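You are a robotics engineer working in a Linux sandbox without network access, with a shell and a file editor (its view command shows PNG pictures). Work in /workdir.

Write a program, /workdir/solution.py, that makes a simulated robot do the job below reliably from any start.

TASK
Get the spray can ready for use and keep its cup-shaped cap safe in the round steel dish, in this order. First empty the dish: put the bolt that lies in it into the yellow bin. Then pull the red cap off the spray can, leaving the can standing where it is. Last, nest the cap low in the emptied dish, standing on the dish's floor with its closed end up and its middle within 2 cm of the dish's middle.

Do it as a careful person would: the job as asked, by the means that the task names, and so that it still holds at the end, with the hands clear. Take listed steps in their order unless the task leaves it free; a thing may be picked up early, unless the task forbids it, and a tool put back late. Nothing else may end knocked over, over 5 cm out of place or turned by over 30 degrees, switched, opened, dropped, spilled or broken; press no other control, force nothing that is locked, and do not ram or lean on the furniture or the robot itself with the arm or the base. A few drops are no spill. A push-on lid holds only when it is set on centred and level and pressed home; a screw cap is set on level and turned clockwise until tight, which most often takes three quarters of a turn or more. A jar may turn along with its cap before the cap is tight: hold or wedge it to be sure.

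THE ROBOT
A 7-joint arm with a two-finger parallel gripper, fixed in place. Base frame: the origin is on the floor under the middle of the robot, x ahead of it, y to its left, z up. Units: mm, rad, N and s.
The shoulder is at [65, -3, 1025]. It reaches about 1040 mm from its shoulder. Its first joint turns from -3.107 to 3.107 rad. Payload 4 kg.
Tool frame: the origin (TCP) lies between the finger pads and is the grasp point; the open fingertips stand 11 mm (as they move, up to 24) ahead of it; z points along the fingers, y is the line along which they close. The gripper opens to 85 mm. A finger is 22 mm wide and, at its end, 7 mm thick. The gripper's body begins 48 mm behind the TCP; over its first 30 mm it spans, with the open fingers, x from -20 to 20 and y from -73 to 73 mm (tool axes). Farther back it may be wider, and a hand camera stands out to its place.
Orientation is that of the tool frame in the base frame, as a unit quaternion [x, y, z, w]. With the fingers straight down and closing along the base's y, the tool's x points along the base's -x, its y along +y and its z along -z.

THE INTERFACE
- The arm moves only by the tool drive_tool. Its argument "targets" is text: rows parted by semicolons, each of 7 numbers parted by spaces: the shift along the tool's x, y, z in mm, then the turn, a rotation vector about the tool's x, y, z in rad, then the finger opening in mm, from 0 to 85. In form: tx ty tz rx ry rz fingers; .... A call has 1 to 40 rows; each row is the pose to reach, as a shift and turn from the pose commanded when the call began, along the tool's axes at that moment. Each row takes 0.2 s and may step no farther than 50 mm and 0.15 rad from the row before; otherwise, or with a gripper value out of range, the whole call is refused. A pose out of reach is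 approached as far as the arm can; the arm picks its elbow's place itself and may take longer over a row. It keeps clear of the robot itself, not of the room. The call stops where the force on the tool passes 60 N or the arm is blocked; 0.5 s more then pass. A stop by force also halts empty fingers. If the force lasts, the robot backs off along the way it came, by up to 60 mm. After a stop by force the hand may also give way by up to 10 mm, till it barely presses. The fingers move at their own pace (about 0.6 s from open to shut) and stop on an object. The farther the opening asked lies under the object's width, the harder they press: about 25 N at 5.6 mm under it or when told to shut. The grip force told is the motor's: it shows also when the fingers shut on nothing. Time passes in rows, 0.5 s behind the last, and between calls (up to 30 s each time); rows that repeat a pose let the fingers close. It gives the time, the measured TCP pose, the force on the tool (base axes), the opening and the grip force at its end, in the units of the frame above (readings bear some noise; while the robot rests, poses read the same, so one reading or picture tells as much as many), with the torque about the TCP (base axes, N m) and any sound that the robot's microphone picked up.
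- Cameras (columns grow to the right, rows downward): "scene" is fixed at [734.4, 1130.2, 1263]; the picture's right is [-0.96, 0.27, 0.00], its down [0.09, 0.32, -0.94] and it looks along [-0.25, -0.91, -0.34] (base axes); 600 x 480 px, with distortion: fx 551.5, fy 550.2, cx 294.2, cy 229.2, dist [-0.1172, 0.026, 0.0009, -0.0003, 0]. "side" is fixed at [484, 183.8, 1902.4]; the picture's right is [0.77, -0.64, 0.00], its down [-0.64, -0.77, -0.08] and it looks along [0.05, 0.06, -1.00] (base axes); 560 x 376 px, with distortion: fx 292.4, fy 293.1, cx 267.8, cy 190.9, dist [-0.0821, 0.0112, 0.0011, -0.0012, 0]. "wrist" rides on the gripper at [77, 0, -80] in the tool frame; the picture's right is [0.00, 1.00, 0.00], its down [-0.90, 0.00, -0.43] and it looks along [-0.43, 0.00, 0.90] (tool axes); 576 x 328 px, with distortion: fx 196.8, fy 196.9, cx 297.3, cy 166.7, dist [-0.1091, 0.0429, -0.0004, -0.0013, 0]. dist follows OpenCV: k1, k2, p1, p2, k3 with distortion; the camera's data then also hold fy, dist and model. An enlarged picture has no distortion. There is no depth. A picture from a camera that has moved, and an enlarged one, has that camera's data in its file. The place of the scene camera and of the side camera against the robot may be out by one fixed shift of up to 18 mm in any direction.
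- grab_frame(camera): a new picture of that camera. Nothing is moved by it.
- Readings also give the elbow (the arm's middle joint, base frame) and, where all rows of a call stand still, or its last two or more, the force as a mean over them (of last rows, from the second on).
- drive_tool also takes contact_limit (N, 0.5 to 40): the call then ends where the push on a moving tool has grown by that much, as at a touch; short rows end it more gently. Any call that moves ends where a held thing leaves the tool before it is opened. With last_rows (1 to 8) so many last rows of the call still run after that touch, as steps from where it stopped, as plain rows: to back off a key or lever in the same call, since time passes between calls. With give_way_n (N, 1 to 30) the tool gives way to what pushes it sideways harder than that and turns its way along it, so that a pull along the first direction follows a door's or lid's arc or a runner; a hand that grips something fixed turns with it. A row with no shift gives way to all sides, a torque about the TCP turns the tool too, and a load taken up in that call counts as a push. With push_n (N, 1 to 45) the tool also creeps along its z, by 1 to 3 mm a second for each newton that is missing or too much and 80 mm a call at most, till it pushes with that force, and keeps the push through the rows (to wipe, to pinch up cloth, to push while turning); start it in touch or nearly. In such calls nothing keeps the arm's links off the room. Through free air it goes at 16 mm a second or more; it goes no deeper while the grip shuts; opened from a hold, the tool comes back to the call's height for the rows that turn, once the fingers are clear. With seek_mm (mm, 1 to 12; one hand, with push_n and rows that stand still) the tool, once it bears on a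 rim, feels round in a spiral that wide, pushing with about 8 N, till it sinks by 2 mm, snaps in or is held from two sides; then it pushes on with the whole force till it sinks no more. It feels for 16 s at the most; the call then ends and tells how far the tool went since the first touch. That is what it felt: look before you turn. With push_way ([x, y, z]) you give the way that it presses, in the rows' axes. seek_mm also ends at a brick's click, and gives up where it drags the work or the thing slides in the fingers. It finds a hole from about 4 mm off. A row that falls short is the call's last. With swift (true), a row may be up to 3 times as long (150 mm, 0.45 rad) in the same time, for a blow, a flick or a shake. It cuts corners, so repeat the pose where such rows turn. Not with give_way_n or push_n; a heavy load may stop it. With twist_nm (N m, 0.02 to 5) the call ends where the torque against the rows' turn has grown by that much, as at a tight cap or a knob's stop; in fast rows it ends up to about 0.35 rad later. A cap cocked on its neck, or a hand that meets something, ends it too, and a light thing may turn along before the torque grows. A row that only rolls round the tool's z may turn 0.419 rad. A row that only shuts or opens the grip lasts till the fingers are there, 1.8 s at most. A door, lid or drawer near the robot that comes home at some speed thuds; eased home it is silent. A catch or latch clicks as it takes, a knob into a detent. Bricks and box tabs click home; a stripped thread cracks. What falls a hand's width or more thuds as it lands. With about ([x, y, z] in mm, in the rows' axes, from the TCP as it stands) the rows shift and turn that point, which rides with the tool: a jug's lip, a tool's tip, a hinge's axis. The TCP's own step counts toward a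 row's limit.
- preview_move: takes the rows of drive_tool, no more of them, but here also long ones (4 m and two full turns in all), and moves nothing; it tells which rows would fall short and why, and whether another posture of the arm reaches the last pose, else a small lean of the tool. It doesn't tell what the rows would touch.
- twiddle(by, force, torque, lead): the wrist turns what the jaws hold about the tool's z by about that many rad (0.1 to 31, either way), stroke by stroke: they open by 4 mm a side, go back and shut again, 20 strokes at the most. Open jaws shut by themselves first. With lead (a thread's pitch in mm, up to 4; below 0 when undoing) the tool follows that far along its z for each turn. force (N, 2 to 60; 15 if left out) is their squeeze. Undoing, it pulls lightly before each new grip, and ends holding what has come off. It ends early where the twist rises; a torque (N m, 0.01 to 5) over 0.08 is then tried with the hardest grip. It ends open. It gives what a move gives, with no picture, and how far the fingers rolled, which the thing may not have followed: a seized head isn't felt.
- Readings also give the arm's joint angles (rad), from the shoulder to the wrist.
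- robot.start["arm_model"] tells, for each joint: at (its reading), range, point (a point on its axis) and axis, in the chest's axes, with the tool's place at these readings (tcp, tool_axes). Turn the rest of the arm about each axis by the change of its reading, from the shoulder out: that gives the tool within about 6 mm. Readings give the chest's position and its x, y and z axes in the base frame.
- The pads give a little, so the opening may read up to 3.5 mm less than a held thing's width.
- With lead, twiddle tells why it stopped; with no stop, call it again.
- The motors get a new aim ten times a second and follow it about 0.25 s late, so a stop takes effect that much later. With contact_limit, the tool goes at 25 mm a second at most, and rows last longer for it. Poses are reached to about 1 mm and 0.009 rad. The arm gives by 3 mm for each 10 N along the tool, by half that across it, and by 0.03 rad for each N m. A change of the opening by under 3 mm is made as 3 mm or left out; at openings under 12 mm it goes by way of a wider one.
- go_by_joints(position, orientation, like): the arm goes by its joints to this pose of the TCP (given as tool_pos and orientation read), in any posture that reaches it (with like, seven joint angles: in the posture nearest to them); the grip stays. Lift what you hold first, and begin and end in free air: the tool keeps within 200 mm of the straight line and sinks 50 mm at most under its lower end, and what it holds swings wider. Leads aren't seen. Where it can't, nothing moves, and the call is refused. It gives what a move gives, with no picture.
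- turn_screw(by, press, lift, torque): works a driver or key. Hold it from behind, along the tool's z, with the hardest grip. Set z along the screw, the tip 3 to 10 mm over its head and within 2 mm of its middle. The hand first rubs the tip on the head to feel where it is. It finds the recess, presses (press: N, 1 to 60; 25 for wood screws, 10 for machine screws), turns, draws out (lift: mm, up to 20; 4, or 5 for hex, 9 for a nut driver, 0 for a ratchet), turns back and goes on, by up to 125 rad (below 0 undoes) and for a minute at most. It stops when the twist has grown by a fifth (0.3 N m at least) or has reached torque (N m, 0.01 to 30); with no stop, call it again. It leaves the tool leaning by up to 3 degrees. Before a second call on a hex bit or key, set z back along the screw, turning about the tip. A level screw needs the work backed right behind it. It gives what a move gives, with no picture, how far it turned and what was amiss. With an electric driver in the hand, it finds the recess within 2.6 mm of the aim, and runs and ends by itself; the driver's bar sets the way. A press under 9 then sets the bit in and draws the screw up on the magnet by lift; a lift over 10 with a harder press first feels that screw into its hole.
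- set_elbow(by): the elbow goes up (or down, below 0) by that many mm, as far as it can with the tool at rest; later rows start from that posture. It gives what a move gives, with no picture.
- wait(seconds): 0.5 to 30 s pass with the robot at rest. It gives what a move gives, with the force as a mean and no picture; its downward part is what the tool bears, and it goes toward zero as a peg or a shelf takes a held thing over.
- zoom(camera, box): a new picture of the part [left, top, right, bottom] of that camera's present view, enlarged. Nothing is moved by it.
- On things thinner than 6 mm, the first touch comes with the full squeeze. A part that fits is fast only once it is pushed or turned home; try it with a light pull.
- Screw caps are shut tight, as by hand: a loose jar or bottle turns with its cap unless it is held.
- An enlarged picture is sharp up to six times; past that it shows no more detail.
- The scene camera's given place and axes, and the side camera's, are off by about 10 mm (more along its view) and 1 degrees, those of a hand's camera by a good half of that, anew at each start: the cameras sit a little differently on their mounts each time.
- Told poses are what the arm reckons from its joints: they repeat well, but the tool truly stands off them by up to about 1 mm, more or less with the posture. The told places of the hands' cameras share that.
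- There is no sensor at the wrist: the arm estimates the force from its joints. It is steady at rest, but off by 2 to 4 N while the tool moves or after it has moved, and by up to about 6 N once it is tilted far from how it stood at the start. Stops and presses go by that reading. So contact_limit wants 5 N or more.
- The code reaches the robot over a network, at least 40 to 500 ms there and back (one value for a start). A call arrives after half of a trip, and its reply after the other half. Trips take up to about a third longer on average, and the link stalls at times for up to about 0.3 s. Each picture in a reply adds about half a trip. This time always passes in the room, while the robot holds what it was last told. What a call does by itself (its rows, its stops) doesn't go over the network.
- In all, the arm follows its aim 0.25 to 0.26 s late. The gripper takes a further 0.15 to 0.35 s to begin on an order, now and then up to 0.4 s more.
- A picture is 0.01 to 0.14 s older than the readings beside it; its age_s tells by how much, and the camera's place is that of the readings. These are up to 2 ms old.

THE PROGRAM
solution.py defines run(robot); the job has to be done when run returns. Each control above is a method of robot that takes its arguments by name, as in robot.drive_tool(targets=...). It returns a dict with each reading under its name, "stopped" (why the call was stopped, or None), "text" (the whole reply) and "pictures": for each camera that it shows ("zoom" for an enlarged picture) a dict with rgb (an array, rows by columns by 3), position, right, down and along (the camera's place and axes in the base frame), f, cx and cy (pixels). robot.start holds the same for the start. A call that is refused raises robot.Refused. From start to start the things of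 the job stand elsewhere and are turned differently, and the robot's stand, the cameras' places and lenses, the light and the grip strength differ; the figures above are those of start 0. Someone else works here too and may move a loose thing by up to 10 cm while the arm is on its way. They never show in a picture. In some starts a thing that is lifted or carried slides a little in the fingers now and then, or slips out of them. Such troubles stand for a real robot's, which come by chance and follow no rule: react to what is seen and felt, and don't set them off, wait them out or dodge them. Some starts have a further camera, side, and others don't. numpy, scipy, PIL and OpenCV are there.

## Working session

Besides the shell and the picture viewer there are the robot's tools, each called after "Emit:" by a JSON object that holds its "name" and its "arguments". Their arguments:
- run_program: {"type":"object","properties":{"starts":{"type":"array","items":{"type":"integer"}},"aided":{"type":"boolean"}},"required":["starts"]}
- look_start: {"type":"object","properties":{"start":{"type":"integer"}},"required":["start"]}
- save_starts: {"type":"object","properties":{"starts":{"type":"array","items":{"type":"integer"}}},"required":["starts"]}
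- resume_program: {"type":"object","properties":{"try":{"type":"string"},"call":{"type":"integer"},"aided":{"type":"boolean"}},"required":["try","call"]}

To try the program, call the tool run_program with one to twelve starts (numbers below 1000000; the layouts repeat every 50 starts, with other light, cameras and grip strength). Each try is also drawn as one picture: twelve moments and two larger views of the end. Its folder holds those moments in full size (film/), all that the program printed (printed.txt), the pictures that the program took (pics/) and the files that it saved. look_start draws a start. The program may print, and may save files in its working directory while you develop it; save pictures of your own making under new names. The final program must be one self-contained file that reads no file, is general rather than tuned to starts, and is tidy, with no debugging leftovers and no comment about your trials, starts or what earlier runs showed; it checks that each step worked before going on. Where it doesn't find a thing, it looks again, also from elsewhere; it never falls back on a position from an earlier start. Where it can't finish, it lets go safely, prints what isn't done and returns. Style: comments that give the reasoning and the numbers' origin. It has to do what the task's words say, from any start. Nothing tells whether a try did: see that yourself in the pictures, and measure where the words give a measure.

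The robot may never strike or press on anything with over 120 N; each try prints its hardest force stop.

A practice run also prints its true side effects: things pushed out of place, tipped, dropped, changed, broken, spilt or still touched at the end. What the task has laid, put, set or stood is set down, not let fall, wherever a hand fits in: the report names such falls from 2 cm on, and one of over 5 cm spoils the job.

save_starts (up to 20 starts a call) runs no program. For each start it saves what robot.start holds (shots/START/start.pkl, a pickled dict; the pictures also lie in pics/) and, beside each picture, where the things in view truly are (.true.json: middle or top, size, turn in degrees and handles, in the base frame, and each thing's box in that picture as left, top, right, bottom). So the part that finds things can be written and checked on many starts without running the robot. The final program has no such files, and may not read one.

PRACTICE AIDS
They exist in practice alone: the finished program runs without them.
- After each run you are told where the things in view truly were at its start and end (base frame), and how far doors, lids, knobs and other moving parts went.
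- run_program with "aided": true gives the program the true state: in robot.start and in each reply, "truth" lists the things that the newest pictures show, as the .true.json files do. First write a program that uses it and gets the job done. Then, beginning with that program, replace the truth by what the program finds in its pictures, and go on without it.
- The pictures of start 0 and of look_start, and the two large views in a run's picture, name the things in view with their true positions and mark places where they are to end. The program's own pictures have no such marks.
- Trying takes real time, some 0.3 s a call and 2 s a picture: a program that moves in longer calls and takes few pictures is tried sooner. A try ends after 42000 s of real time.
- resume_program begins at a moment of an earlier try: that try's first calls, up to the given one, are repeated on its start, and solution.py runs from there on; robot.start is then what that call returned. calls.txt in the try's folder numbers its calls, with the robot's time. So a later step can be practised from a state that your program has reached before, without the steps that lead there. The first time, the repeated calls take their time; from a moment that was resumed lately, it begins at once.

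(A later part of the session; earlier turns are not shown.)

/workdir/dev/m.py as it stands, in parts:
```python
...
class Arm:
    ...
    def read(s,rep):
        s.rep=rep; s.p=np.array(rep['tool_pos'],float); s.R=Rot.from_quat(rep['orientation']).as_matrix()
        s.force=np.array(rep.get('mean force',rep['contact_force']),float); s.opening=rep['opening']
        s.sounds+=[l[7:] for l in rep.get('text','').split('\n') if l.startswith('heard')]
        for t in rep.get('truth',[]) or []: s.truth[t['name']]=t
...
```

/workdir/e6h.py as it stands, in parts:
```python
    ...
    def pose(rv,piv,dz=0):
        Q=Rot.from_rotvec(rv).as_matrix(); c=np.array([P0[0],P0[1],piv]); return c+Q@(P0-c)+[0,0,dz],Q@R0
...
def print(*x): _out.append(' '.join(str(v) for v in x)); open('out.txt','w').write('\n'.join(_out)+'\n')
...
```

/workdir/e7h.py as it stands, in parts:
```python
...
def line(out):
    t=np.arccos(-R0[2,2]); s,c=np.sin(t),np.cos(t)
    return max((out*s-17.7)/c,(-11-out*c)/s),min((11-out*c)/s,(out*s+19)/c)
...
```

View /workdir/v/a.png

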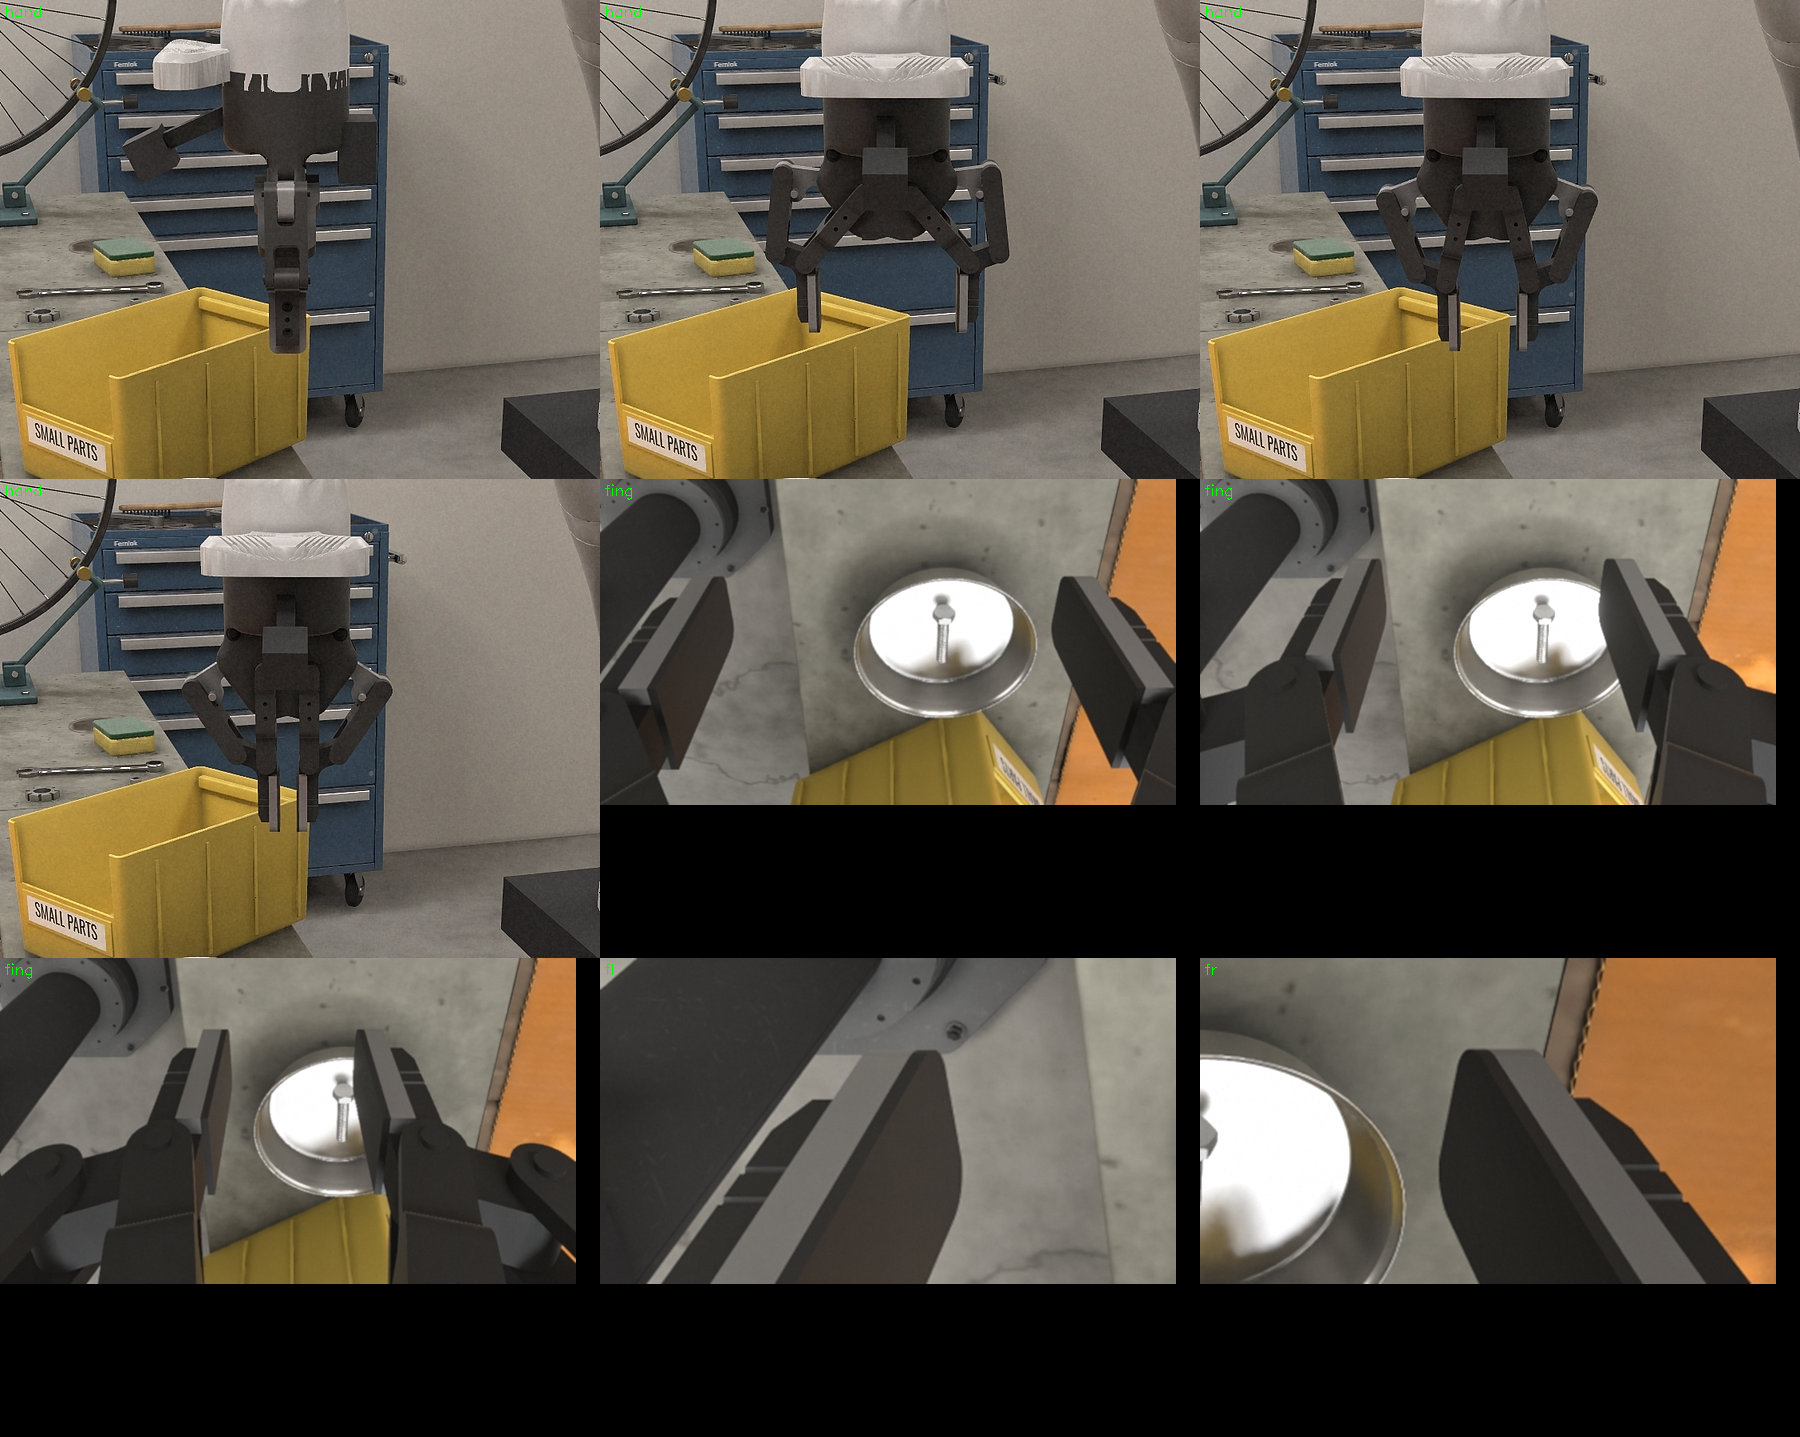

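```bash
cd /workdir && df -h . | tail -1; nproc; mkdir -p src && cat > src/a_head.py <<'E'
"""Empty the steel dish into the yellow bin, uncap the spray can, nest the cap in the dish.

Lengths are in mm, angles in rad, forces in N; places are in the base frame.
"""
from collections import namedtuple

import cv2
import numpy as np
from scipy import ndimage, optimize
from scipy.spatial.transform import Rotation

# The workplace and its things, as measured on them.
LEDGE = 780.0                           # top of the ledge on which everything stands
DISH_RADIUS, DISH_RIM, DISH_FLOOR = 74.0, LEDGE + 42, LEDGE + 14
BIN_HALF_LENGTH, BIN_HALF_WIDTH = 117.5, 75.0
BIN_RIM, BIN_FLOOR = LEDGE + 125, LEDGE + 3
BOLT_LENGTH, BOLT_SHANK = 58.0, 10.0
CAP_RADIUS, CAP_HEIGHT = 33.0, 46.0     # the cap is flush with the can
SEAM = LEDGE + 130                      # where the seated cap meets the can
CAN_TOP = SEAM + CAP_HEIGHT

# The arm, from its model: shoulder, upper arm, forearm, and wrist to TCP.
SHOULDER = np.array([60.0, 0.0, 1025.0])
UPPER_ARM, FOREARM, HAND_LENGTH = 420.8, 314.4, 310.0
TIP = 24.0                              # how far the nearly shut fingertips stand ahead of the TCP
HIGH = CAN_TOP + 85                     # a swing by the joints may sink 50 mm and still clears the can

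UP = np.array([0.0, 0.0, 1.0])


class Failed(Exception):
    """The job cannot be carried on."""


class Dropped(Exception):
    """The held thing has slipped out of the fingers."""


# ---------------------------------------------------------------- geometry

def turn(vector):
    return Rotation.from_rotvec(vector).as_matrix()


def rotvec(matrix):
    return Rotation.from_matrix(matrix).as_rotvec()


def heading(azimuth):
    return np.array([np.cos(azimuth), np.sin(azimuth), 0.0])


def at(place, z):
    return np.array([place[0], place[1], z], float)


def apart(a, b):
    """Horizontal distance between two places."""
    return float(np.hypot(a[0] - b[0], a[1] - b[1]))


def wrap(angle):
    return (angle + np.pi) % (2 * np.pi) - np.pi


def bearing(place):
    """Azimuth of a place as seen from the shoulder."""
    return float(np.arctan2(place[1] - SHOULDER[1], place[0] - SHOULDER[0]))


def hand(azimuth, tilt=0.0):
    """Tool axes with the fingers down, tilted toward the azimuth; the camera is on that side."""
    z = heading(azimuth) * np.sin(tilt) - UP * np.cos(tilt)
    x = heading(azimuth) * np.cos(tilt) + UP * np.sin(tilt)
    return np.column_stack([x, np.cross(z, x), z])


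def between(a, b, share):
    """The pose that lies a share of the way from pose a to pose b."""
    return a[0] + (b[0] - a[0]) * share, a[1] @ turn(rotvec(a[1].T @ b[1]) * share)


def posture(p, R):
    """Joint angles for a tool pose with the elbow straight up."""
    wrist = p - HAND_LENGTH * R[:, 2] - SHOULDER
    a, b, d = UPPER_ARM, FOREARM, np.linalg.norm(wrist)
    swivel = np.arctan2(wrist[1], wrist[0])
    lean = np.arccos(wrist[2] / d) - np.arccos(np.clip((a * a + d * d - b * b) / (2 * a * d), -1, 1))
    elbow = np.arccos(np.clip((d * d - a * a - b * b) / (2 * a * b), -1, 1))
    M = (turn(UP * swivel) @ turn([0, lean + elbow, 0])).T @ R @ turn(UP * np.pi)
    roll, bend, spin = np.arctan2(-M[1, 2], M[0, 2]), np.arccos(np.clip(M[2, 2], -1, 1)), np.arctan2(-M[2, 1], -M[2, 0])
    if abs(roll) > 2.2:                 # the same pose with the wrist bent the other way
        roll, bend, spin = wrap(roll + np.pi), -bend, wrap(spin + np.pi)
    return [float(v) for v in (swivel, lean, 0.0, elbow, roll, bend, spin)]


def ease(p, R):
    """Margin (rad) of a pose from the joints' limits and from a straight elbow or wrist."""
    _, _, _, elbow, _, bend, spin = posture(p, R)
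    return min(elbow - 0.45, 2.40 - elbow, abs(bend) - 0.2, 1.98 - abs(bend), 2.85 - abs(spin))


def hand_balls(p, R, opening):
    """Centres and radii of balls that cover fingers, knuckles, camera and wrist."""
    finger = opening / 2 + 7
    balls = [(0, s * y, z, r) for s in (1, -1)
             for y, z, r in ((finger, 10, 13), (finger, -15, 13), (finger + 8, -40, 18), (50, -75, 22))]
    balls += [(85, 0, -105, 20), (60, 30, -157, 25), (60, -30, -157, 25), (-43, 0, -108, 20),
              (0, 0, -110, 40), (0, 0, -160, 45), (0, 0, -230, 45), (0, 0, -310, 55)]
    balls = np.array(balls, float)
    return p + balls[:, :3] @ R.T, balls[:, 3]


# ---------------------------------------------------------------- the arm

class Arm:
    """Moves in the base frame; keeps the last readings and the commanded pose."""

    def __init__(self, robot):
        self.robot = robot
        self.sounds = []
        self.grip = 85.0
        self.held_width = None
        self._read(robot.start)
        self.aim = self.p, self.R

    def _read(self, reply):
        self.reply = reply
        self.p = np.array(reply["tool_pos"], float)
        self.R = Rotation.from_quat(reply["orientation"]).as_matrix()
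        self.force = np.array(reply.get("mean force", reply["contact_force"]), float)
        self.opening = reply["opening"]
        self.listen(reply)

    def listen(self, reply):
        self.sounds += [line for line in reply["text"].splitlines() if line.startswith("heard")]

    def follow(self, poses, grip=None, **options):
        """Drive through the poses, one row each. Returns why the call stopped, or None."""
        if grip is not None:
            self.grip = float(np.clip(grip, 0, 85))
        p0, R0 = self.aim
        rows = [" ".join("%.4f" % v for v in (*(R0.T @ (p - p0)), *rotvec(R0.T @ R), self.grip))
                for p, R in poses]
        self._read(self.robot.drive_tool(targets=";".join(rows), **options))
        stopped = self.reply["stopped"]
        self.aim = (self.p, self.R) if stopped else poses[-1]
        return stopped

    def move(self, p=None, R=None, grip=None, step=40.0, hold=0, **options):
        """Go straight to a pose. Returns True where a touch ended the move."""
        goal = (self.aim[0] if p is None else np.array(p, float), self.aim[1] if R is None else R)
        for _ in range(6):
            start = self.aim
            rows = max(1, int(np.ceil(max(np.linalg.norm(goal[0] - start[0]) / step,
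                                          np.linalg.norm(rotvec(start[1].T @ goal[1])) / 0.12))))
            poses = [between(start, goal, min(1.0, k / rows)) for k in range(1, rows + hold + 1)]
            stopped = self.follow(poses[:40], grip, **options)
            slid = bool(stopped) and "left the tool" in stopped
            if self.held_width:
                if slid:
                    self.follow([self.aim] * 3)
                if self.opening < 0.6 * self.held_width:
                    self.held_width = None
                    raise Dropped
            if stopped and not slid:
                return True
            if not slid and len(poses) <= 40:
                break
        return False

    def go(self, p=None, R=None, **options):
        """A move through free air, which has to arrive."""
        if self.move(p, R, **options):
            raise Failed("the hand met something on its way")
        if not self.arrived():
            raise Failed("the arm does not reach the place")

    def arrived(self):
        return (np.linalg.norm(self.p - self.aim[0]) < 5
                and np.linalg.norm(rotvec(self.R.T @ self.aim[1])) < 0.04)

    def swing(self, p, R):
        """Go by the joints into the elbow-up posture; straight moves let the elbow wander off."""
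        try:
            self._read(self.robot.go_by_joints(
                position=[float(v) for v in p], like=posture(p, R),
                orientation=[float(v) for v in Rotation.from_matrix(R).as_quat()]))
            self.aim = self.p, self.R
        except self.robot.Refused:
            pass
        self.go(p, R)

    def fingers(self, opening):
        """Set the fingers and give them time to get there."""
        self.follow([self.aim] * 4, opening)

E
python - <<'E'
import sys,pickle,numpy as np
exec(open('/workdir/src/a_head.py').read())
np.set_printoptions(precision=2,suppress=True)
for i in (0,3,6,12,30):
    S=pickle.load(open(f'/workdir/shots/{i}/start.pkl','rb'))
    print(np.array(S['joint angles']),np.array(posture(np.array(S['tool_pos']),Rotation.from_quat(S['orientation']).as_matrix())))
E
grep -h "RES swing" runs/035_*/out.txt; head -12 runs/035_start3/calls.txt | cut -c1-250; grep -h -o "left the tool.\{0,100\}" -r runs/00[5-9]*/printed.txt | head -3
```

```text
/dev/vda        252G  2.3G   79G   3% /
2
[ 1.02  0.07  0.09  1.33 -0.01  1.75  2.21] [0.95 0.07 0.   1.33 0.   1.75 2.2 ]
[ 1.02  0.27  0.05  1.39 -0.01  1.49  2.17] [ 0.99  0.27  0.    1.38 -0.    1.49  2.15]
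[ 0.62  0.23 -0.06  1.33  0.01  1.57  2.46] [ 0.67  0.23  0.    1.33 -0.    1.58  2.47]
[-0.83  0.55 -1.44  1.44  0.54  1.62  2.58] [0.02 0.21 0.   1.46 0.   1.47 3.13]
[-0.04  0.22  0.51  1.35 -0.11  1.59 -2.61] [-0.42  0.22  0.    1.34 -0.    1.59 -2.72]
RES swing -0 [0.778, 0.433, -0.119, 1.562, 0.136, 0.456, -0.11]
RES swing -0 [0.682, 0.272, -0.23, 1.894, 0.328, 0.209, -0.298]
RES swing -0 [0.757, 0.522, 0.009, 1.489, -0.014, 0.349, 0.009]
RES swing -0 [0.831, 0.387, -0.021, 1.557, 0.012, 0.583, -0.009]
RES swing -0 [0.988, 0.372, -0.009, 1.576, 0.005, 0.585, -0.002]
RES swing -0 [0.826, 0.625, 0.171, 1.311, -0.26, 0.435, 0.199]
RES swing -0 [0.927, 0.49, 0.007, 1.326, -0.01, 0.803, 0.012]
RES swing -0 [0.565, 0.204, -0.29, 1.995, 0.382, 0.178, -0.363]
1 7.0 s go_by_joints
2 8.0 s drive_tool
3 8.8 s drive_tool
4 9.6 s drive_tool
5 10.8 s drive_tool
6 12.8 s drive_tool
7 14.0 s drive_tool
8 15.2 s drive_tool
9 16.4 s drive_tool
10 17.6 s drive_tool
11 18.9 s drive_tool
12 20.1 s drive_tool
left the tool; the commanded pose is now the measured one [] None
```

```bash
cd /workdir && cat > src/b_view.py <<'E'
# ---------------------------------------------------------------- seeing

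Lying = namedtuple("Lying", "place azimuth")     # a long thing's middle and the way its axis points


class View:
    """An enlarged (so undistorted) picture of the hand camera, with the mount's error taken out."""

    def __init__(self, picture, p, R, opening, mount):
        self.rgb = np.ascontiguousarray(picture["rgb"])
        self.p, self.R, self.opening = p, R, opening
        self.eye = np.array(picture["position"]) + R @ mount[:3]
        self.axes = turn(R @ mount[3:]) @ np.column_stack([picture[k] for k in ("right", "down", "along")])
        self.f, self.centre = picture["f"], np.array([picture["cx"], picture["cy"]])

    def pixels(self, points):
        d = (np.asarray(points) - self.eye) @ self.axes
        return self.f * d[..., :2] / np.maximum(d[..., 2:], 1.0) + self.centre

    def points(self, pixels, z):
        """Where the rays through the pixels meet the level z."""
        rays = ((np.asarray(pixels, float) - self.centre) / self.f) @ self.axes[:, :2].T + self.axes[:, 2]
        return self.eye + rays * (z - self.eye[2]) / np.minimum(rays[..., 2:], -0.05)

E
cat > src/c_truth.py <<'E'
TRUTH={}
def _t(n,k='centre'): return np.array(TRUTH[n][k],float)
def calibrate(views): return np.zeros(6)
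def find_dish(view,near=None,span=0): return at(_t('parts dish','top'),DISH_RIM)
def find_bin(view,near=None): return Lying(at(_t('parts bin'),LEDGE),np.radians(TRUTH['parts bin']['yaw']+90))
def find_cap(view,top,near=None,span=0):
    c=_t('lid')
    return at(c,top) if abs(c[2]+23-top)<9 and TRUTH['lid']['tilt']<35 and (near is None or apart(c,near)<span) else None
def find_bolt(view,near,span,floor):
    c=_t('bolt')
    return Lying(at(c,floor),np.radians(TRUTH['bolt']['yaw'])) if apart(c,near)<span and c[2]<830 else None
def find_can(view,near,span): return at(_t('penetrating oil can'),SEAM)

E
cat > src/d_job.py <<'E'
# ---------------------------------------------------------------- the job

class Job:
    """The three steps, and what is known of where the things stand."""

    def __init__(self, robot):
        self.robot, self.arm = robot, Arm(robot)
        self.lens = robot.start["pictures"]["wrist"]
        self.camera = self.arm.R.T @ (np.array(self.lens["position"]) - self.arm.p)
        self.camera_axes = self.arm.R.T @ np.column_stack([self.lens[k] for k in ("right", "down", "along")])
        self.mount = np.zeros(6)
        self.dish = self.bin = self.can = None

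    # -- looking

    def look(self, point=None, radius=0.0):
        """A picture of all that the hand camera sees, or of the ball round a point."""
        arm, lens = self.arm, self.lens
        size = np.array(lens["rgb"].shape[1::-1], float)
        middle, half = size / 2, size / 2
        if point is not None:
            d = (arm.R.T @ (point - arm.p) - self.camera - self.mount[:3]) @ self.camera_axes
            u = d[:2] / max(d[2], 30.0)
            u = u * (1 + lens["dist"][0] * min(u @ u, 1.0))
            half = np.full(2, np.clip(lens["f"] * radius / max(d[2], 30.0), 28, size[1] / 2))
            middle = np.clip(lens["f"] * u + [lens["cx"], lens["cy"]], half, size - half)
        reply = self.robot.zoom(camera="wrist", box=[int(v) for v in (*(middle - half), *(middle + half))])
        arm.listen(reply)
        return View(reply["pictures"]["zoom"], arm.p, arm.R, arm.opening, self.mount)

    def stand_over(self, point, distance, azimuth=None):
        """Swing the empty hand to where it sees the point from above, clear of the fingers."""
        R = hand(bearing(point) if azimuth is None else azimuth, 0.3)
        sight = np.array([-np.sin(0.2), 0.0, np.cos(0.2)])      # in the picture's upper half
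        self.rise()
        self.arm.swing(self.in_reach(point - R @ (sight * distance + self.camera), R), R)

    def survey(self):
        """Find dish, bin and can along the ledge, looking from one place after the other."""
        for y in (250, -50, 500, 100, 350):
            self.stand_over(np.array([540.0, y, LEDGE]), 480, 0.0)
            view = self.look()
            self.note_obstacles(view)
            dish = find_dish(view)
            self.dish = self.dish if dish is None else dish
            if all(thing is not None for thing in (self.dish, self.bin, self.can)):
                return
        raise Failed("dish, bin and can were not all found")

    def note_obstacles(self, view):
        """Someone may have moved the bin or the can: keep their places fresh."""
        self.bin = find_bin(view, self.bin) or self.bin
        can = find_cap(view, CAN_TOP, self.can, 150)
        self.can = self.can if can is None else can

    def check_mount(self):
        """Measure how the camera sits on the hand, from the finger pads that it sees."""
        views = []
        for opening in (45, 85):
            self.arm.fingers(opening)
            views += [self.look(self.arm.p + self.arm.R @ [5, side * opening / 2, -8], 24) for side in (-1, 1)]
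        self.mount = calibrate(views)

    # -- planning

    @staticmethod
    def in_reach(p, R):
        """The place p, drawn toward the shoulder as far as the arm's length asks."""
        wrist = p - HAND_LENGTH * R[:, 2] - SHOULDER
        out = np.hypot(wrist[0], wrist[1])
        excess = out - np.sqrt(max(705.0 ** 2 - wrist[2] ** 2, 0.0))
        return p - at(wrist, 0) / out * max(excess, 0.0)

    def rise(self):
        p, R = self.arm.aim
        if p[2] < HIGH - 1:
            self.arm.go(self.in_reach(at(p, HIGH), R))

    def over_bin(self, points):
        """Horizontal distance of points from the bin's outline, below zero inside it."""
        d = np.asarray(points)[..., :2] - self.bin.place[:2]
        along, across = heading(self.bin.azimuth)[:2], heading(self.bin.azimuth + np.pi / 2)[:2]
        a, b = np.abs(d @ along) - BIN_HALF_LENGTH, np.abs(d @ across) - BIN_HALF_WIDTH
        return np.hypot(np.maximum(a, 0), np.maximum(b, 0)) + np.minimum(np.maximum(a, b), 0)

    def clearance(self, p, R, opening, load=0.0):
        """Room between the hand (with a load of that radius) and the bin and the can."""
        centres, radii = hand_balls(p, R, opening)
        centres, radii = np.vstack([centres, p]), np.append(radii, load)
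        from_can = np.linalg.norm(centres[:, :2] - self.can[:2], axis=1) - CAP_RADIUS
        return min(np.min(np.hypot(np.maximum(aside, 0), np.maximum(centres[:, 2] - top, 0)) - radii)
                   for aside, top in ((self.over_bin(centres), BIN_RIM), (from_can, CAN_TOP)))

    def carry(self, p, R, lowest, load):
        """Take the load over the place p, no higher than bin and can ask: a slip then falls least."""
        start = self.arm.aim
        for z in np.arange(lowest, HIGH, 10.0):
            way = [between((at(start[0], z), start[1]), (at(p, z), R), s) for s in np.linspace(0, 1, 15)]
            if min(self.clearance(*pose, self.arm.opening, load) for pose in way) > 15:
                break
        self.arm.go(at(start[0], z), step=30)
        self.arm.go(at(p, z), R, step=30)

    def touch_down(self, lowest):
        """Sink gently till something is felt, and return the TCP's height there."""
        self.arm.move(at(self.arm.aim[0], lowest), step=5, contact_limit=6)
        return self.arm.p[2]

    # -- step 1: the bolt

    def empty_dish(self):
        around = None
        for _ in range(8):
            bolt = self.search_bolt(around)
            if self.over_bin(bolt.place) < 0:
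                return
            around = bolt.place
            try:
                if self.pick_bolt(bolt):
                    self.lay_bolt_in_bin(bolt.place[2])
                    around = self.arm.p
            except Dropped:
                around = self.arm.p
                self.arm.go(self.in_reach(at(around, max(around[2], 960)), self.arm.R))
        raise Failed("the bolt could not be brought into the bin")

    def search_bolt(self, around):
        around = self.dish if around is None else around
        self.stand_over(at(around, LEDGE), 370)
        view = self.look()
        self.note_obstacles(view)
        self.dish = find_dish(self.look(self.dish, 130), self.dish, 120)
        bolt = find_bolt(self.look(at(around, LEDGE), 100), around, 400, 0)
        if bolt is None:
            raise Failed("the bolt was not found")
        return Lying(at(bolt.place, self.floor_at(bolt.place)), bolt.azimuth)

    def floor_at(self, place):
        if apart(place, self.dish) < DISH_RADIUS:
            return DISH_FLOOR
        return BIN_FLOOR if self.over_bin(place) < 0 else LEDGE

    def pick_bolt(self, bolt):
        """Come down on the shank in stages, looking at each. False if it has to be sought anew."""
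        arm, floor, opening = self.arm, bolt.place[2], 34.0

        def merit(option):
            R = hand(bolt.azimuth + option[0], option[1])
            low = at(bolt.place, floor + TIP)
            return (min(self.clearance(low, R, opening), 25) / 25 - 2 * abs(option[1])
                    + 3 * min(ease(low, R), ease(at(low, 950), R), 0.2)
                    - 0.05 * abs(wrap(bolt.azimuth + option[0] - bearing(low))))

        flip, tilt = max(((f, t) for f in (0, np.pi) for t in (0, 0.15, -0.15)), key=merit)
        azimuth = bolt.azimuth + flip
        self.rise()
        arm.grip = opening
        arm.swing(self.in_reach(at(bolt.place, HIGH), hand(azimuth, tilt)), hand(azimuth, tilt))
        for height in (190, 110, 65):
            arm.go(at(bolt.place, floor + height), hand(azimuth, tilt))
            if height > 100:
                self.note_obstacles(self.look())
            seen = find_bolt(self.look(bolt.place, 75), bolt.place, 20, floor)
            if seen is None or abs(np.sin(seen.azimuth - azimuth)) > 0.3:
                return False
            bolt, azimuth = seen, azimuth + wrap(2 * (seen.azimuth - azimuth)) / 2
        arm.go(at(bolt.place, floor + 50), hand(azimuth, tilt))
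        z = self.touch_down(floor + TIP - 6)
        arm.move(at(arm.p, z + 2.5))
        if z < floor + TIP + 4:
            arm.fingers(0)
            if 7 < arm.opening < 22:        # the shank is 10 wide, the head 17 to 20
                arm.held_width = BOLT_SHANK
                return True
            arm.fingers(opening)
        arm.go(at(arm.p, floor + 110))
        return False

    def bin_pose(self, z):
        """Tool pose in the bin: the fingers close across it, and the camera has its length to itself."""
        def pose(flip, lean):
            azimuth = self.bin.azimuth + flip
            p = at(self.bin.place, z) - 20 * heading(azimuth)
            return p, turn(heading(bearing(p) - np.pi / 2) * lean) @ hand(azimuth)

        def merit(option):
            p, R = pose(*option)
            return (10 * min(ease(at(p, BIN_FLOOR + TIP), R), ease(at(p, BIN_RIM + 45), R), 0.05)
                    - 3 * option[1] - 0.1 * np.linalg.norm(rotvec(self.arm.R.T @ R)))

        return pose(*max(((f, a) for f in (0, np.pi) for a in (0, 0.04, 0.08, 0.12)), key=merit))

    def lay_bolt_in_bin(self, floor):
        arm, above = self.arm, BIN_RIM + 45
        arm.go(at(arm.aim[0], floor + 75), step=20)
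        for _ in range(6):
            self.carry(*self.bin_pose(above), above, 30)
            arm.go(*self.bin_pose(above))
            before = self.bin
            self.note_obstacles(self.look())
            if apart(before.place, self.bin.place) > 6 or abs(np.sin(before.azimuth - self.bin.azimuth)) > 0.06:
                continue
            arm.go(*self.bin_pose(BIN_RIM + 15))
            self.note_obstacles(self.look())
            if apart(before.place, self.bin.place) < 12:
                arm.go(*self.bin_pose(BIN_RIM - 5))
                z = self.touch_down(BIN_FLOOR + 10)
                if z < BIN_FLOOR + TIP + 14:
                    arm.move(at(arm.p, z + 1))
                    arm.held_width = None
                    arm.fingers(22)
                    arm.go(at(arm.p, above))
                    self.look(at(arm.p, BIN_FLOOR), 90)
                    return
            arm.go(at(arm.p, above))
        raise Failed("the hand did not get down into the bin")

    # -- step 2: the cap

    def cap_hand(self):
        """Tool axes for the cap: 40 degrees of tilt, or more where the can stands far out."""
        def merit(option):
            R = hand(bearing(self.can) + option[0], option[1])
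            margin = min(ease(at(self.can, z) - back * R[:, 2], R) for z, back in ((SEAM + 15, 0), (SEAM + 75, 0), (SEAM + 35, 70)))
            return 10 * min(margin, 0.08) - 0.2 * abs(option[0] + 0.01) - abs(option[1] - 0.7)

        swing, tilt = max(((s, t) for s in np.arange(-1.5, 1.51, 0.1) for t in np.arange(0.7, 1.1, 0.04)), key=merit)
        return hand(bearing(self.can) + swing, tilt)

    def approach_cap(self):
        """Bring the open fingers just short of the cap, looking at each stage. Returns the tool axes."""
        arm = self.arm
        for _ in range(5):
            R = self.cap_hand()
            self.rise()
            arm.grip = 85.0
            arm.swing(self.in_reach(at(self.can, SEAM + 45) - 115 * R[:, 2], R), R)
            for back in (115, 80, 55):
                arm.go(at(self.can, SEAM + 30) - back * R[:, 2])
                seen = find_cap(self.look(at(self.can, CAN_TOP - 10), 60), CAN_TOP, self.can, 15)
                if seen is None:
                    break
                self.can = seen
            else:
                return R
            self.search_can()
        raise Failed("the cap was not found on the can")

    def search_can(self):
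        self.stand_over(at(self.can, LEDGE), 420)
        self.note_obstacles(self.look())

    def cap_is_loose(self):
        heard = " ".join(self.arm.sounds)
        return heard.rfind("pop") > heard.rfind("snap")

    def pry(self, R, way, grip):
        arm = self.arm
        side = R[:, 1]
        ahead = np.cross(UP, side)
        frame = np.column_stack([ahead, side, UP])
        sin, cos = R[2, 0], -R[2, 2]
        back, below = 4.0, 4.5
        corner = max((back * sin - 17.7) / cos, (-11 - back * cos) / sin)
        origin = at(self.can, SEAM - below - corner) - back * ahead

        def pose(u):
            return origin + frame @ u[:3], turn(side * u[3] + ahead * u[4]) @ R

        def measured():
            r = rotvec(arm.R @ R.T)
            return np.array([*((arm.p - origin) @ frame), r @ side, r @ ahead])

        def shift(change, rows, hold=0):
            nonlocal u
            if arm.follow([pose(u + change * min(1, k / rows)) for k in range(1, rows + hold + 1)]):
                arm.follow([pose(u + change)] * 3)
            u = u + change

        def press_and_roll(roll, rows=3, hold=0):
            e, missing = measured() - rest, press - (arm.force[2] - unloaded)
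            shift(np.array([-0.6 * e[0], -0.7 * e[1] - way * roll * 20, -missing / 1.7, -0.6 * e[3], way * roll]), rows, hold)

        if arm.move(origin, R, step=15, hold=1):
            return
        self.look(at(self.can, CAN_TOP - 10), 50)
        arm.move(grip=grip, hold=4)
        u, rest, unloaded = np.zeros(5), measured(), arm.force[2]
        press = 0.45 * arm.reply["grasp_force"]
        for _ in range(3):
            if press - (arm.force[2] - unloaded) < 1.5:
                break
            press_and_roll(0, 1, 2)
        for _ in range(6):
            press_and_roll(0.03)
            if self.cap_is_loose():
                for _ in range(3):
                    press_and_roll(0.025)
                break
        e = measured()
        if self.cap_is_loose():
            shift(np.array([0, 0, e[2], 0, e[4]]) - u, 3, 1)
            arm.move(grip=arm.opening + 5, hold=3)
            arm.move(origin, R, hold=1)
        else:
            shift(np.array([0, 0, e[2] - 2, 0, 0]) - u, 4, 1)
        arm.move(grip=85, hold=2)

    def lift_cap(self, R):
        """Take the loose cap by its wall and lift it clear. False if the can would come along."""
        arm = self.arm
        seen = find_cap(self.look(at(self.can, CAN_TOP - 10), 50), CAN_TOP, self.can, 25)
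        self.can = self.can if seen is None else seen
        grasp = at(self.can, SEAM + 28) - 3 * np.cross(UP, R[:, 1])
        arm.move(grasp, R, hold=1)
        arm.fingers(0)
        unloaded = arm.force[2]
        arm.move(grasp + 12 * UP, hold=3)
        if 55 < arm.opening < 72 and self.cap_is_loose() and arm.force[2] - unloaded > -3:
            arm.held_width = 2 * CAP_RADIUS
            arm.go(grasp + 46 * UP, step=12)
            return True
        arm.move(grasp, step=5)
        arm.fingers(85)
        return False

    def uncap(self):
        for attempt in range(6):
            R = self.approach_cap()
            if not self.cap_is_loose():
                self.pry(R, (-1) ** attempt, 62 if attempt < 2 else 0)
            if self.cap_is_loose() and self.lift_cap(R):
                return
            self.arm.go(at(self.can, SEAM + 30) - 80 * R[:, 2], R)
        raise Failed("the cap did not come off")

    # -- step 3: the cap into the dish

    def dish_hand(self, z):
        """Tool axes that keep the held cap level and suit the way to the dish."""
        start = self.arm.aim

        def merit(angle):
            R = turn(UP * angle) @ start[1]
            low = at(self.dish, z)
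            way = [between(start, (at(low, 950), R), s) for s in (0.25, 0.5, 0.75, 1)]
            margin = min(ease(low, R), ease(low + 50 * UP, R), *(ease(*pose) + 0.15 for pose in way))
            return 10 * min(margin, 0.08) + min(self.clearance(low, R, 85), 30) / 30 - 0.1 * abs(angle)

        return turn(UP * max(np.arange(-2.4, 2.41, 0.1), key=merit)) @ start[1]

    def nest_cap(self):
        arm = self.arm
        seated = DISH_FLOOR + 28
        R = self.dish_hand(seated)
        for _ in range(5):
            self.carry(self.dish, R, arm.aim[0][2], 45)
            self.look()
            self.look(at(self.can, SEAM), 70)
            arm.go(at(self.dish, seated + 45))
            view = self.look()
            dish = find_dish(view, self.dish, 130)
            moved, self.dish = apart(dish, self.dish), dish
            if moved < 8:
                break
        self.look(arm.p + 18 * UP, 55)
        arm.go(at(self.dish, seated + 15))
        z = self.touch_down(seated - 12)
        arm.move(at(arm.p, z + 1))
        arm.held_width = None
        arm.fingers(82)
        arm.go(arm.aim[0] + 60 * UP)
        self.look(self.dish, 100)
        self.stand_over(self.dish, 330)
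        self.look(self.dish, 100)
        self.stand_over(at(self.can, LEDGE), 400)
        self.look(at(self.can, SEAM), 90)


def run(robot):
    job = Job(robot)
    try:
        job.survey()
        job.check_mount()
        job.empty_dish()
        job.uncap()
        job.nest_cap()
    except Dropped:
        print("cap dropped")
        job.arm.fingers(85)
        job.stand_over(at(job.arm.p, LEDGE), 400)
        job.look()
    except Failed as reason:
        print("Not done:", reason)
E
cat > src/z_debug.py <<'E'

# ---- development only
import pickle as _pk, sys as _sys, traceback as _tb
np.set_printoptions(precision=1,suppress=True,linewidth=220)
TRUTH=globals().get('TRUTH',{}); _L=[]; _O=[]
def log(*x): _O.append(' '.join(str(v) for v in x))
def _where():
    f=_sys._getframe(2); s=[]
    while f and f.f_code.co_name not in('run','_run0'):
        n=f.f_code.co_name
        if n not in('follow','move','go','<listcomp>','g','_look'): s.append(n)
        f=f.f_back
    return s
class _Spy:
    def __init__(s,r): s.r=r; s.start=r.start; s.Refused=r.Refused; s.n=0; s.tr(r.start)
    def tr(s,rep):
        for t in rep.get('truth',[]) or []:
            o=TRUTH.get(t['name']); k='centre' if 'centre' in t else 'top'
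            if o and np.linalg.norm(np.array(o[k][:2])-t[k][:2])>20 and t['name'] not in('lid','bolt'): log('   MOVED',t['name'],o[k],t[k],o.get('yaw'),t.get('yaw'))
            TRUTH[t['name']]=t
    def __getattr__(s,name):
        def g(**kw):
            w=_where()
            try: rep=getattr(s.r,name)(**kw)
            except s.r.Refused as e: log('REFUSED',name,w,e); raise
            s.n+=1; s.tr(rep)
            if name=='zoom':
                _L.append(dict(n=s.n,tag='/'.join(w[1:3]),pic={k:v for k,v in rep['pictures']['zoom'].items() if k!='rgb'},p=_J[0].arm.p,R=_J[0].arm.R,opening=_J[0].arm.opening,mount=_J[0].mount.copy(),truth=dict(TRUTH),box=kw['box'],cam=kw['camera']))
            else:
                tt=lambda n:'%s/%s'%([int(v) for v in TRUTH[n]['centre']],TRUTH[n]['tilt']) if n in TRUTH else ''
                log(s.n,'%.0fs'%rep['time_s'],'/'.join(w[:2]),np.array(rep['tool_pos']),'F',np.array(rep.get('mean force',rep['contact_force'])),'o',rep['opening'],rep['grasp_force'],'j',np.array(rep['joint angles']),
                    *(('b',tt('bolt')) if 'empty_dish' in w else ('l',tt('lid'),'c',tt('penetrating oil can'))),*[l for l in rep['text'].split('\n') if l.startswith('heard')],('STOP '+rep['stopped'][:60]) if rep['stopped'] else '')
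            return rep
        return g
_J=[]; _i0=Job.__init__
def _i1(s,r): _J.append(s); _i0(s,r)
Job.__init__=_i1
_run0=run
def run(robot):
    try: _run0(_Spy(robot))
    except Exception: log(_tb.format_exc()); print('CRASH',_tb.format_exc()[-400:])
    finally:
        open('out.txt','w').write('\n'.join(_O)+'\n'); _pk.dump(_L,open('log.pkl','wb'))
E
cat > mk <<'E'
#!/bin/bash
# mk truth|see [final]
cd /workdir
if [ "$2" = final ]; then cat src/a_head.py src/b_view.py src/c_$1.py src/d_job.py > solution.py
else (cat src/a_head.py src/b_view.py src/c_$1.py src/d_job.py src/z_debug.py; echo "$2") > solution.py; fi
python -c "import ast;ast.parse(open('solution.py').read())"
E
./mk truth
```

```text
(no output)
```

Emit:
{"name": "run_program", "arguments": {"starts": [0,1], "aided": true}}

```text
start 0: the program ran to its end; ended at 109 s after 95 calls; force stops 0; side effects: none; picture: runs/037_start0/film.png
truly, at the start (base frame, mm): bolt middle [585.0, 250.0, 803.0], turned -90.0 degrees; parts bin middle [567.0, 26.0, 842.0], turned 123.0 degrees; penetrating oil can middle [620.0, 684.0, 861.0], turned -120.0 degrees; lid middle [620.0, 684.0, 933.0], turned -120.0 degrees; parts dish top [585.0, 250.0, 794.0], turned -90.0 degrees
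truly, at the end (base frame, mm): bolt middle [548.0, 16.0, 793.0], turned -148.0 degrees; parts bin middle [567.0, 26.0, 843.0], turned 123.0 degrees; penetrating oil can middle [617.0, 687.0, 861.0], turned -120.0 degrees; lid middle [587.0, 252.0, 817.0], turned -151.0 degrees; parts dish top [585.0, 250.0, 794.0], turned -90.0 degrees; steel parts dish middle [585.0, 250.0, 801.0], turned -90.0 degrees

start 1: the program ran to its end; ended at 126 s after 93 calls; force stops 0; side effects: none; picture: runs/037_start1/film.png
truly, at the start (base frame, mm): bolt middle [535.0, 150.0, 803.0], turned -90.0 degrees; parts bin middle [462.0, -274.0, 842.0], turned 1.0 degrees; penetrating oil can middle [466.0, 323.0, 861.0], turned 41.0 degrees; lid middle [466.0, 323.0, 933.0], turned 41.0 degrees; parts dish top [535.0, 150.0, 794.0], turned -90.0 degrees
truly, at the end (base frame, mm): bolt middle [460.0, -292.0, 793.0], turned -90.0 degrees; parts bin middle [462.0, -274.0, 843.0], turned 2.0 degrees; penetrating oil can middle [465.0, 326.0, 861.0], turned 42.0 degrees; lid middle [538.0, 152.0, 817.0], turned 26.0 degrees; parts dish top [535.0, 150.0, 794.0], turned -90.0 degrees; steel parts dish middle [535.0, 150.0, 801.0], turned -90.0 degrees
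```

```bash
cd /workdir && cut -c1-200 runs/037_start1/out.txt | awk 'NR%2==0' | head -40; python - <<'E'
import cv2,glob
print(set(cv2.imread(f).shape for f in glob.glob('/workdir/runs/037_start1/pics/*zoom.png')))
E
```

```text
2 9s swing/stand_over [ 441.7  251.4 1158. ] F [ 1.1  0.3 -1.1] o 85.2 0.0 j [ 0.7  0.2 -0.   1.4  0.2  1.4 -0.7] l [466, 323, 933]/0 c [466, 323, 861]/0 
7 14s fingers/check_mount [ 441.8  251.2 1158.3] F [ 1.1  0.3 -1.1] o 85.2 0.0 j [ 0.7  0.2 -0.   1.4  0.2  1.4 -0.7] l [466, 323, 933]/0 c [466, 323, 861]/0 
11 18s swing/stand_over [ 451.6  124.1 1049.5] F [ 1.2  1.2 -0.5] o 85.2 0.0 j [ 0.4  0.   0.1  1.8 -0.   0.9  0. ] b [535, 150, 803]/0 
16 25s swing/pick_bolt [ 534.5  148.9 1041.2] F [ 0.4  1.4 -0.3] o 33.6 0.1 j [ 0.3  0.5 -0.   1.3  0.   1.4  1.3] b [535, 150, 803]/0 
20 28s pick_bolt/empty_dish [535.3 149.4 904.5] F [1.5 1.2 0.6] o 33.6 0.1 j [ 0.3  0.6 -0.   1.5  0.   1.   1.3] b [535, 150, 803]/0 
25 30s pick_bolt/empty_dish [535.  149.  844.7] F [1.1 1.1 0.5] o 33.6 0.0 j [ 0.3  0.7 -0.   1.6  0.   0.9  1.2] b [535, 150, 803]/0 
27 33s pick_bolt/empty_dish [534.8 149.  819.5] F [ 1.5  0.4 -1. ] o 33.6 0.1 j [ 0.3  0.7 -0.   1.6  0.   0.8  1.3] b [535, 150, 803]/0 
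29 37s lay_bolt_in_bin/empty_dish [534.7 149.1 869. ] F [ 0.4 -0.3 -1.1] o 9.6 26.7 j [ 0.3  0.6 -0.   1.6  0.   0.9  1.3] b [534, 150, 852]/0 
31 42s carry/lay_bolt_in_bin [ 459.9 -293.6  961. ] F [ 0.2  0.2 -1.1] o 9.6 26.6 j [-0.6  0.5  0.1  1.5 -0.1  1.2  2.3] b [459, -292, 944]/1 
34 44s lay_bolt_in_bin/empty_dish [ 460.  -293.3  920.5] F [ 0.9  0.8 -0.9] o 9.6 26.9 j [-0.6  0.6  0.1  1.5 -0.1  1.1  2.3] b [459, -292, 904]/1 
37 50s touch_down/lay_bolt_in_bin [ 461.2 -293.5  809.4] F [1.7 0.6 0.1] o 9.6 26.8 j [-0.6  0.7  0.1  1.7 -0.1  0.8  2.3] b [460, -292, 793]/0 STOP stopped in row 21: the force on the tool changed by
39 52s fingers/lay_bolt_in_bin [ 460.5 -293.6  810.9] F [ 1.8  0.6 -1.2] o 22.3 0.1 j [-0.6  0.7  0.1  1.7 -0.1  0.8  2.3] b [460, -292, 793]/0 
42 56s rise/stand_over [ 459.5 -294.3 1040.3] F [ 1.9  0.3 -0.4] o 22.3 0.0 j [-0.6  0.5  0.1  1.3 -0.   1.4  2.3] b [460, -292, 793]/0 
44 64s swing/stand_over [ 389.4 -242.4 1049. ] F [-0.4  0.9 -0.2] o 22.3 0.1 j [-0.5  0.   0.1  1.9 -0.   0.9  0. ] b [460, -292, 793]/0 
49 72s swing/approach_cap [ 397.   296.3 1042.8] F [ 2.6  1.6 -0.3] o 84.8 0.1 j [ 0.7  0.  -0.3  2.1  0.8  0.5 -1.2] l [466, 323, 933]/0 c [466, 323, 861]/0 
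52 74s approach_cap/uncap [ 417.9  304.8 1000.6] F [ 2.2  1.1 -1.4] o 84.8 0.1 j [ 0.7  0.1 -0.2  2.2  1.   0.4 -1.4] l [466, 323, 933]/0 c [466, 323, 861]/0 
56 77s pry/uncap [461.9 321.8 925.2] F [1.8 1.6 0.2] o 84.8 0.0 j [ 0.8  0.4 -0.1  2.2  1.7  0.3 -2. ] l [466, 323, 933]/0 c [466, 323, 861]/0 
59 81s shift/press_and_roll [462.7 322.1 925.2] F [-0.1  0.1  6.6] o 66.0 16.2 j [ 0.8  0.4 -0.1  2.2  1.7  0.3 -2.1] l [466, 323, 933]/0 c [466, 323, 861]/0 
61 83s shift/press_and_roll [462.9 321.7 924.4] F [ 2.3 -0.7  6.6] o 66.5 16.5 j [ 0.7  0.4 -0.1  2.2  1.8  0.3 -2.1] l [466, 323, 933]/1 c [466, 324, 861]/0 heard: pop 
63 86s shift/press_and_roll [462.1 323.8 924.5] F [3.2 0.4 5.6] o 66.5 16.7 j [ 0.7  0.4 -0.2  2.2  1.9  0.3 -2.3] l [466, 324, 935]/4 c [465, 326, 861]/0 
65 89s shift/pry [461.9 322.1 925.1] F [2.8 2.8 0.7] o 66.5 10.9 j [ 0.6  0.4 -0.2  2.2  2.   0.3 -2.4] l [465, 323, 935]/5 c [465, 326, 861]/0 
67 92s pry/uncap [462.2 322.1 925.4] F [ 1.8  2.4 -0.2] o 72.0 0.2 j [ 0.8  0.4 -0.   2.2  1.7  0.3 -2.1] l [465, 326, 934]/0 c [465, 326, 861]/0 
70 95s lift_cap/uncap [462.5 326.  938.3] F [ 1.2  0.2 -0.3] o 84.8 0.1 j [ 0.8  0.3 -0.   2.1  1.5  0.3 -1.8] l [465, 326, 934]/0 c [465, 326, 861]/0 
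72 98s lift_cap/uncap [461.9 325.6 950.6] F [ 0.8  1.3 -1.3] o 66.0 26.6 j [ 0.8  0.3 -0.1  2.1  1.4  0.3 -1.7] l [465, 326, 946]/0 c [465, 326, 861]/0 
74 100s carry/nest_cap [ 462.1  324.9 1024.2] F [ 1.6  2.3 -2.1] o 66.0 26.7 j [ 0.6  0.2 -0.3  2.   0.8  0.5 -1.2] l [465, 326, 1020]/0 c [465, 326, 861]/0 
78 106s nest_cap [535.4 151.9 867.2] F [ 2.8  0.8 -0.7] o 66.0 26.4 j [ 1.2  0.7  1.1  2.3  0.9 -0.5 -1.4] l [539, 152, 863]/1 c [465, 326, 861]/0 
82 110s touch_down/nest_cap [535.7 152.7 821.1] F [ 2.4  1.4 -0.6] o 66.0 27.0 j [ 1.2  0.9  1.1  2.3  0.8 -0.7 -1.4] l [539, 153, 817]/0 c [465, 326, 861]/0 STOP stopped in row 6: the force on the to
84 112s fingers/nest_cap [535.4 151.5 821.9] F [ 2.5  2.2 -0.9] o 82.0 0.1 j [ 1.2  0.9  1.1  2.3  0.8 -0.7 -1.4] l [538, 152, 817]/0 c [465, 326, 861]/0 
87 117s rise/stand_over [ 535.4  151.5 1041.3] F [ 2.1 -0.4 -0.7] o 82.0 0.1 j [ 0.2  0.1 -0.2  2.   0.7  0.4 -0.9] l [538, 152, 817]/0 c [465, 326, 861]/0 
89 122s swing/stand_over [ 455.4  125.1 1051.7] F [ 2.   0.5 -1. ] o 82.0 0.1 j [ 0.2  0.1 -0.1  1.8  0.   0.9  0. ] l [538, 152, 817]/0 c [465, 326, 861]/0 
92 125s swing/stand_over [ 394.9  269.9 1078.9] F [ 0.9  1.4 -0.9] o 82.0 0.1 j [ 0.5  0.1 -0.1  1.7  0.   1.  -0. ] l [538, 152, 817]/0 c [465, 326, 861]/0 
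{(326, 576, 3)}
```

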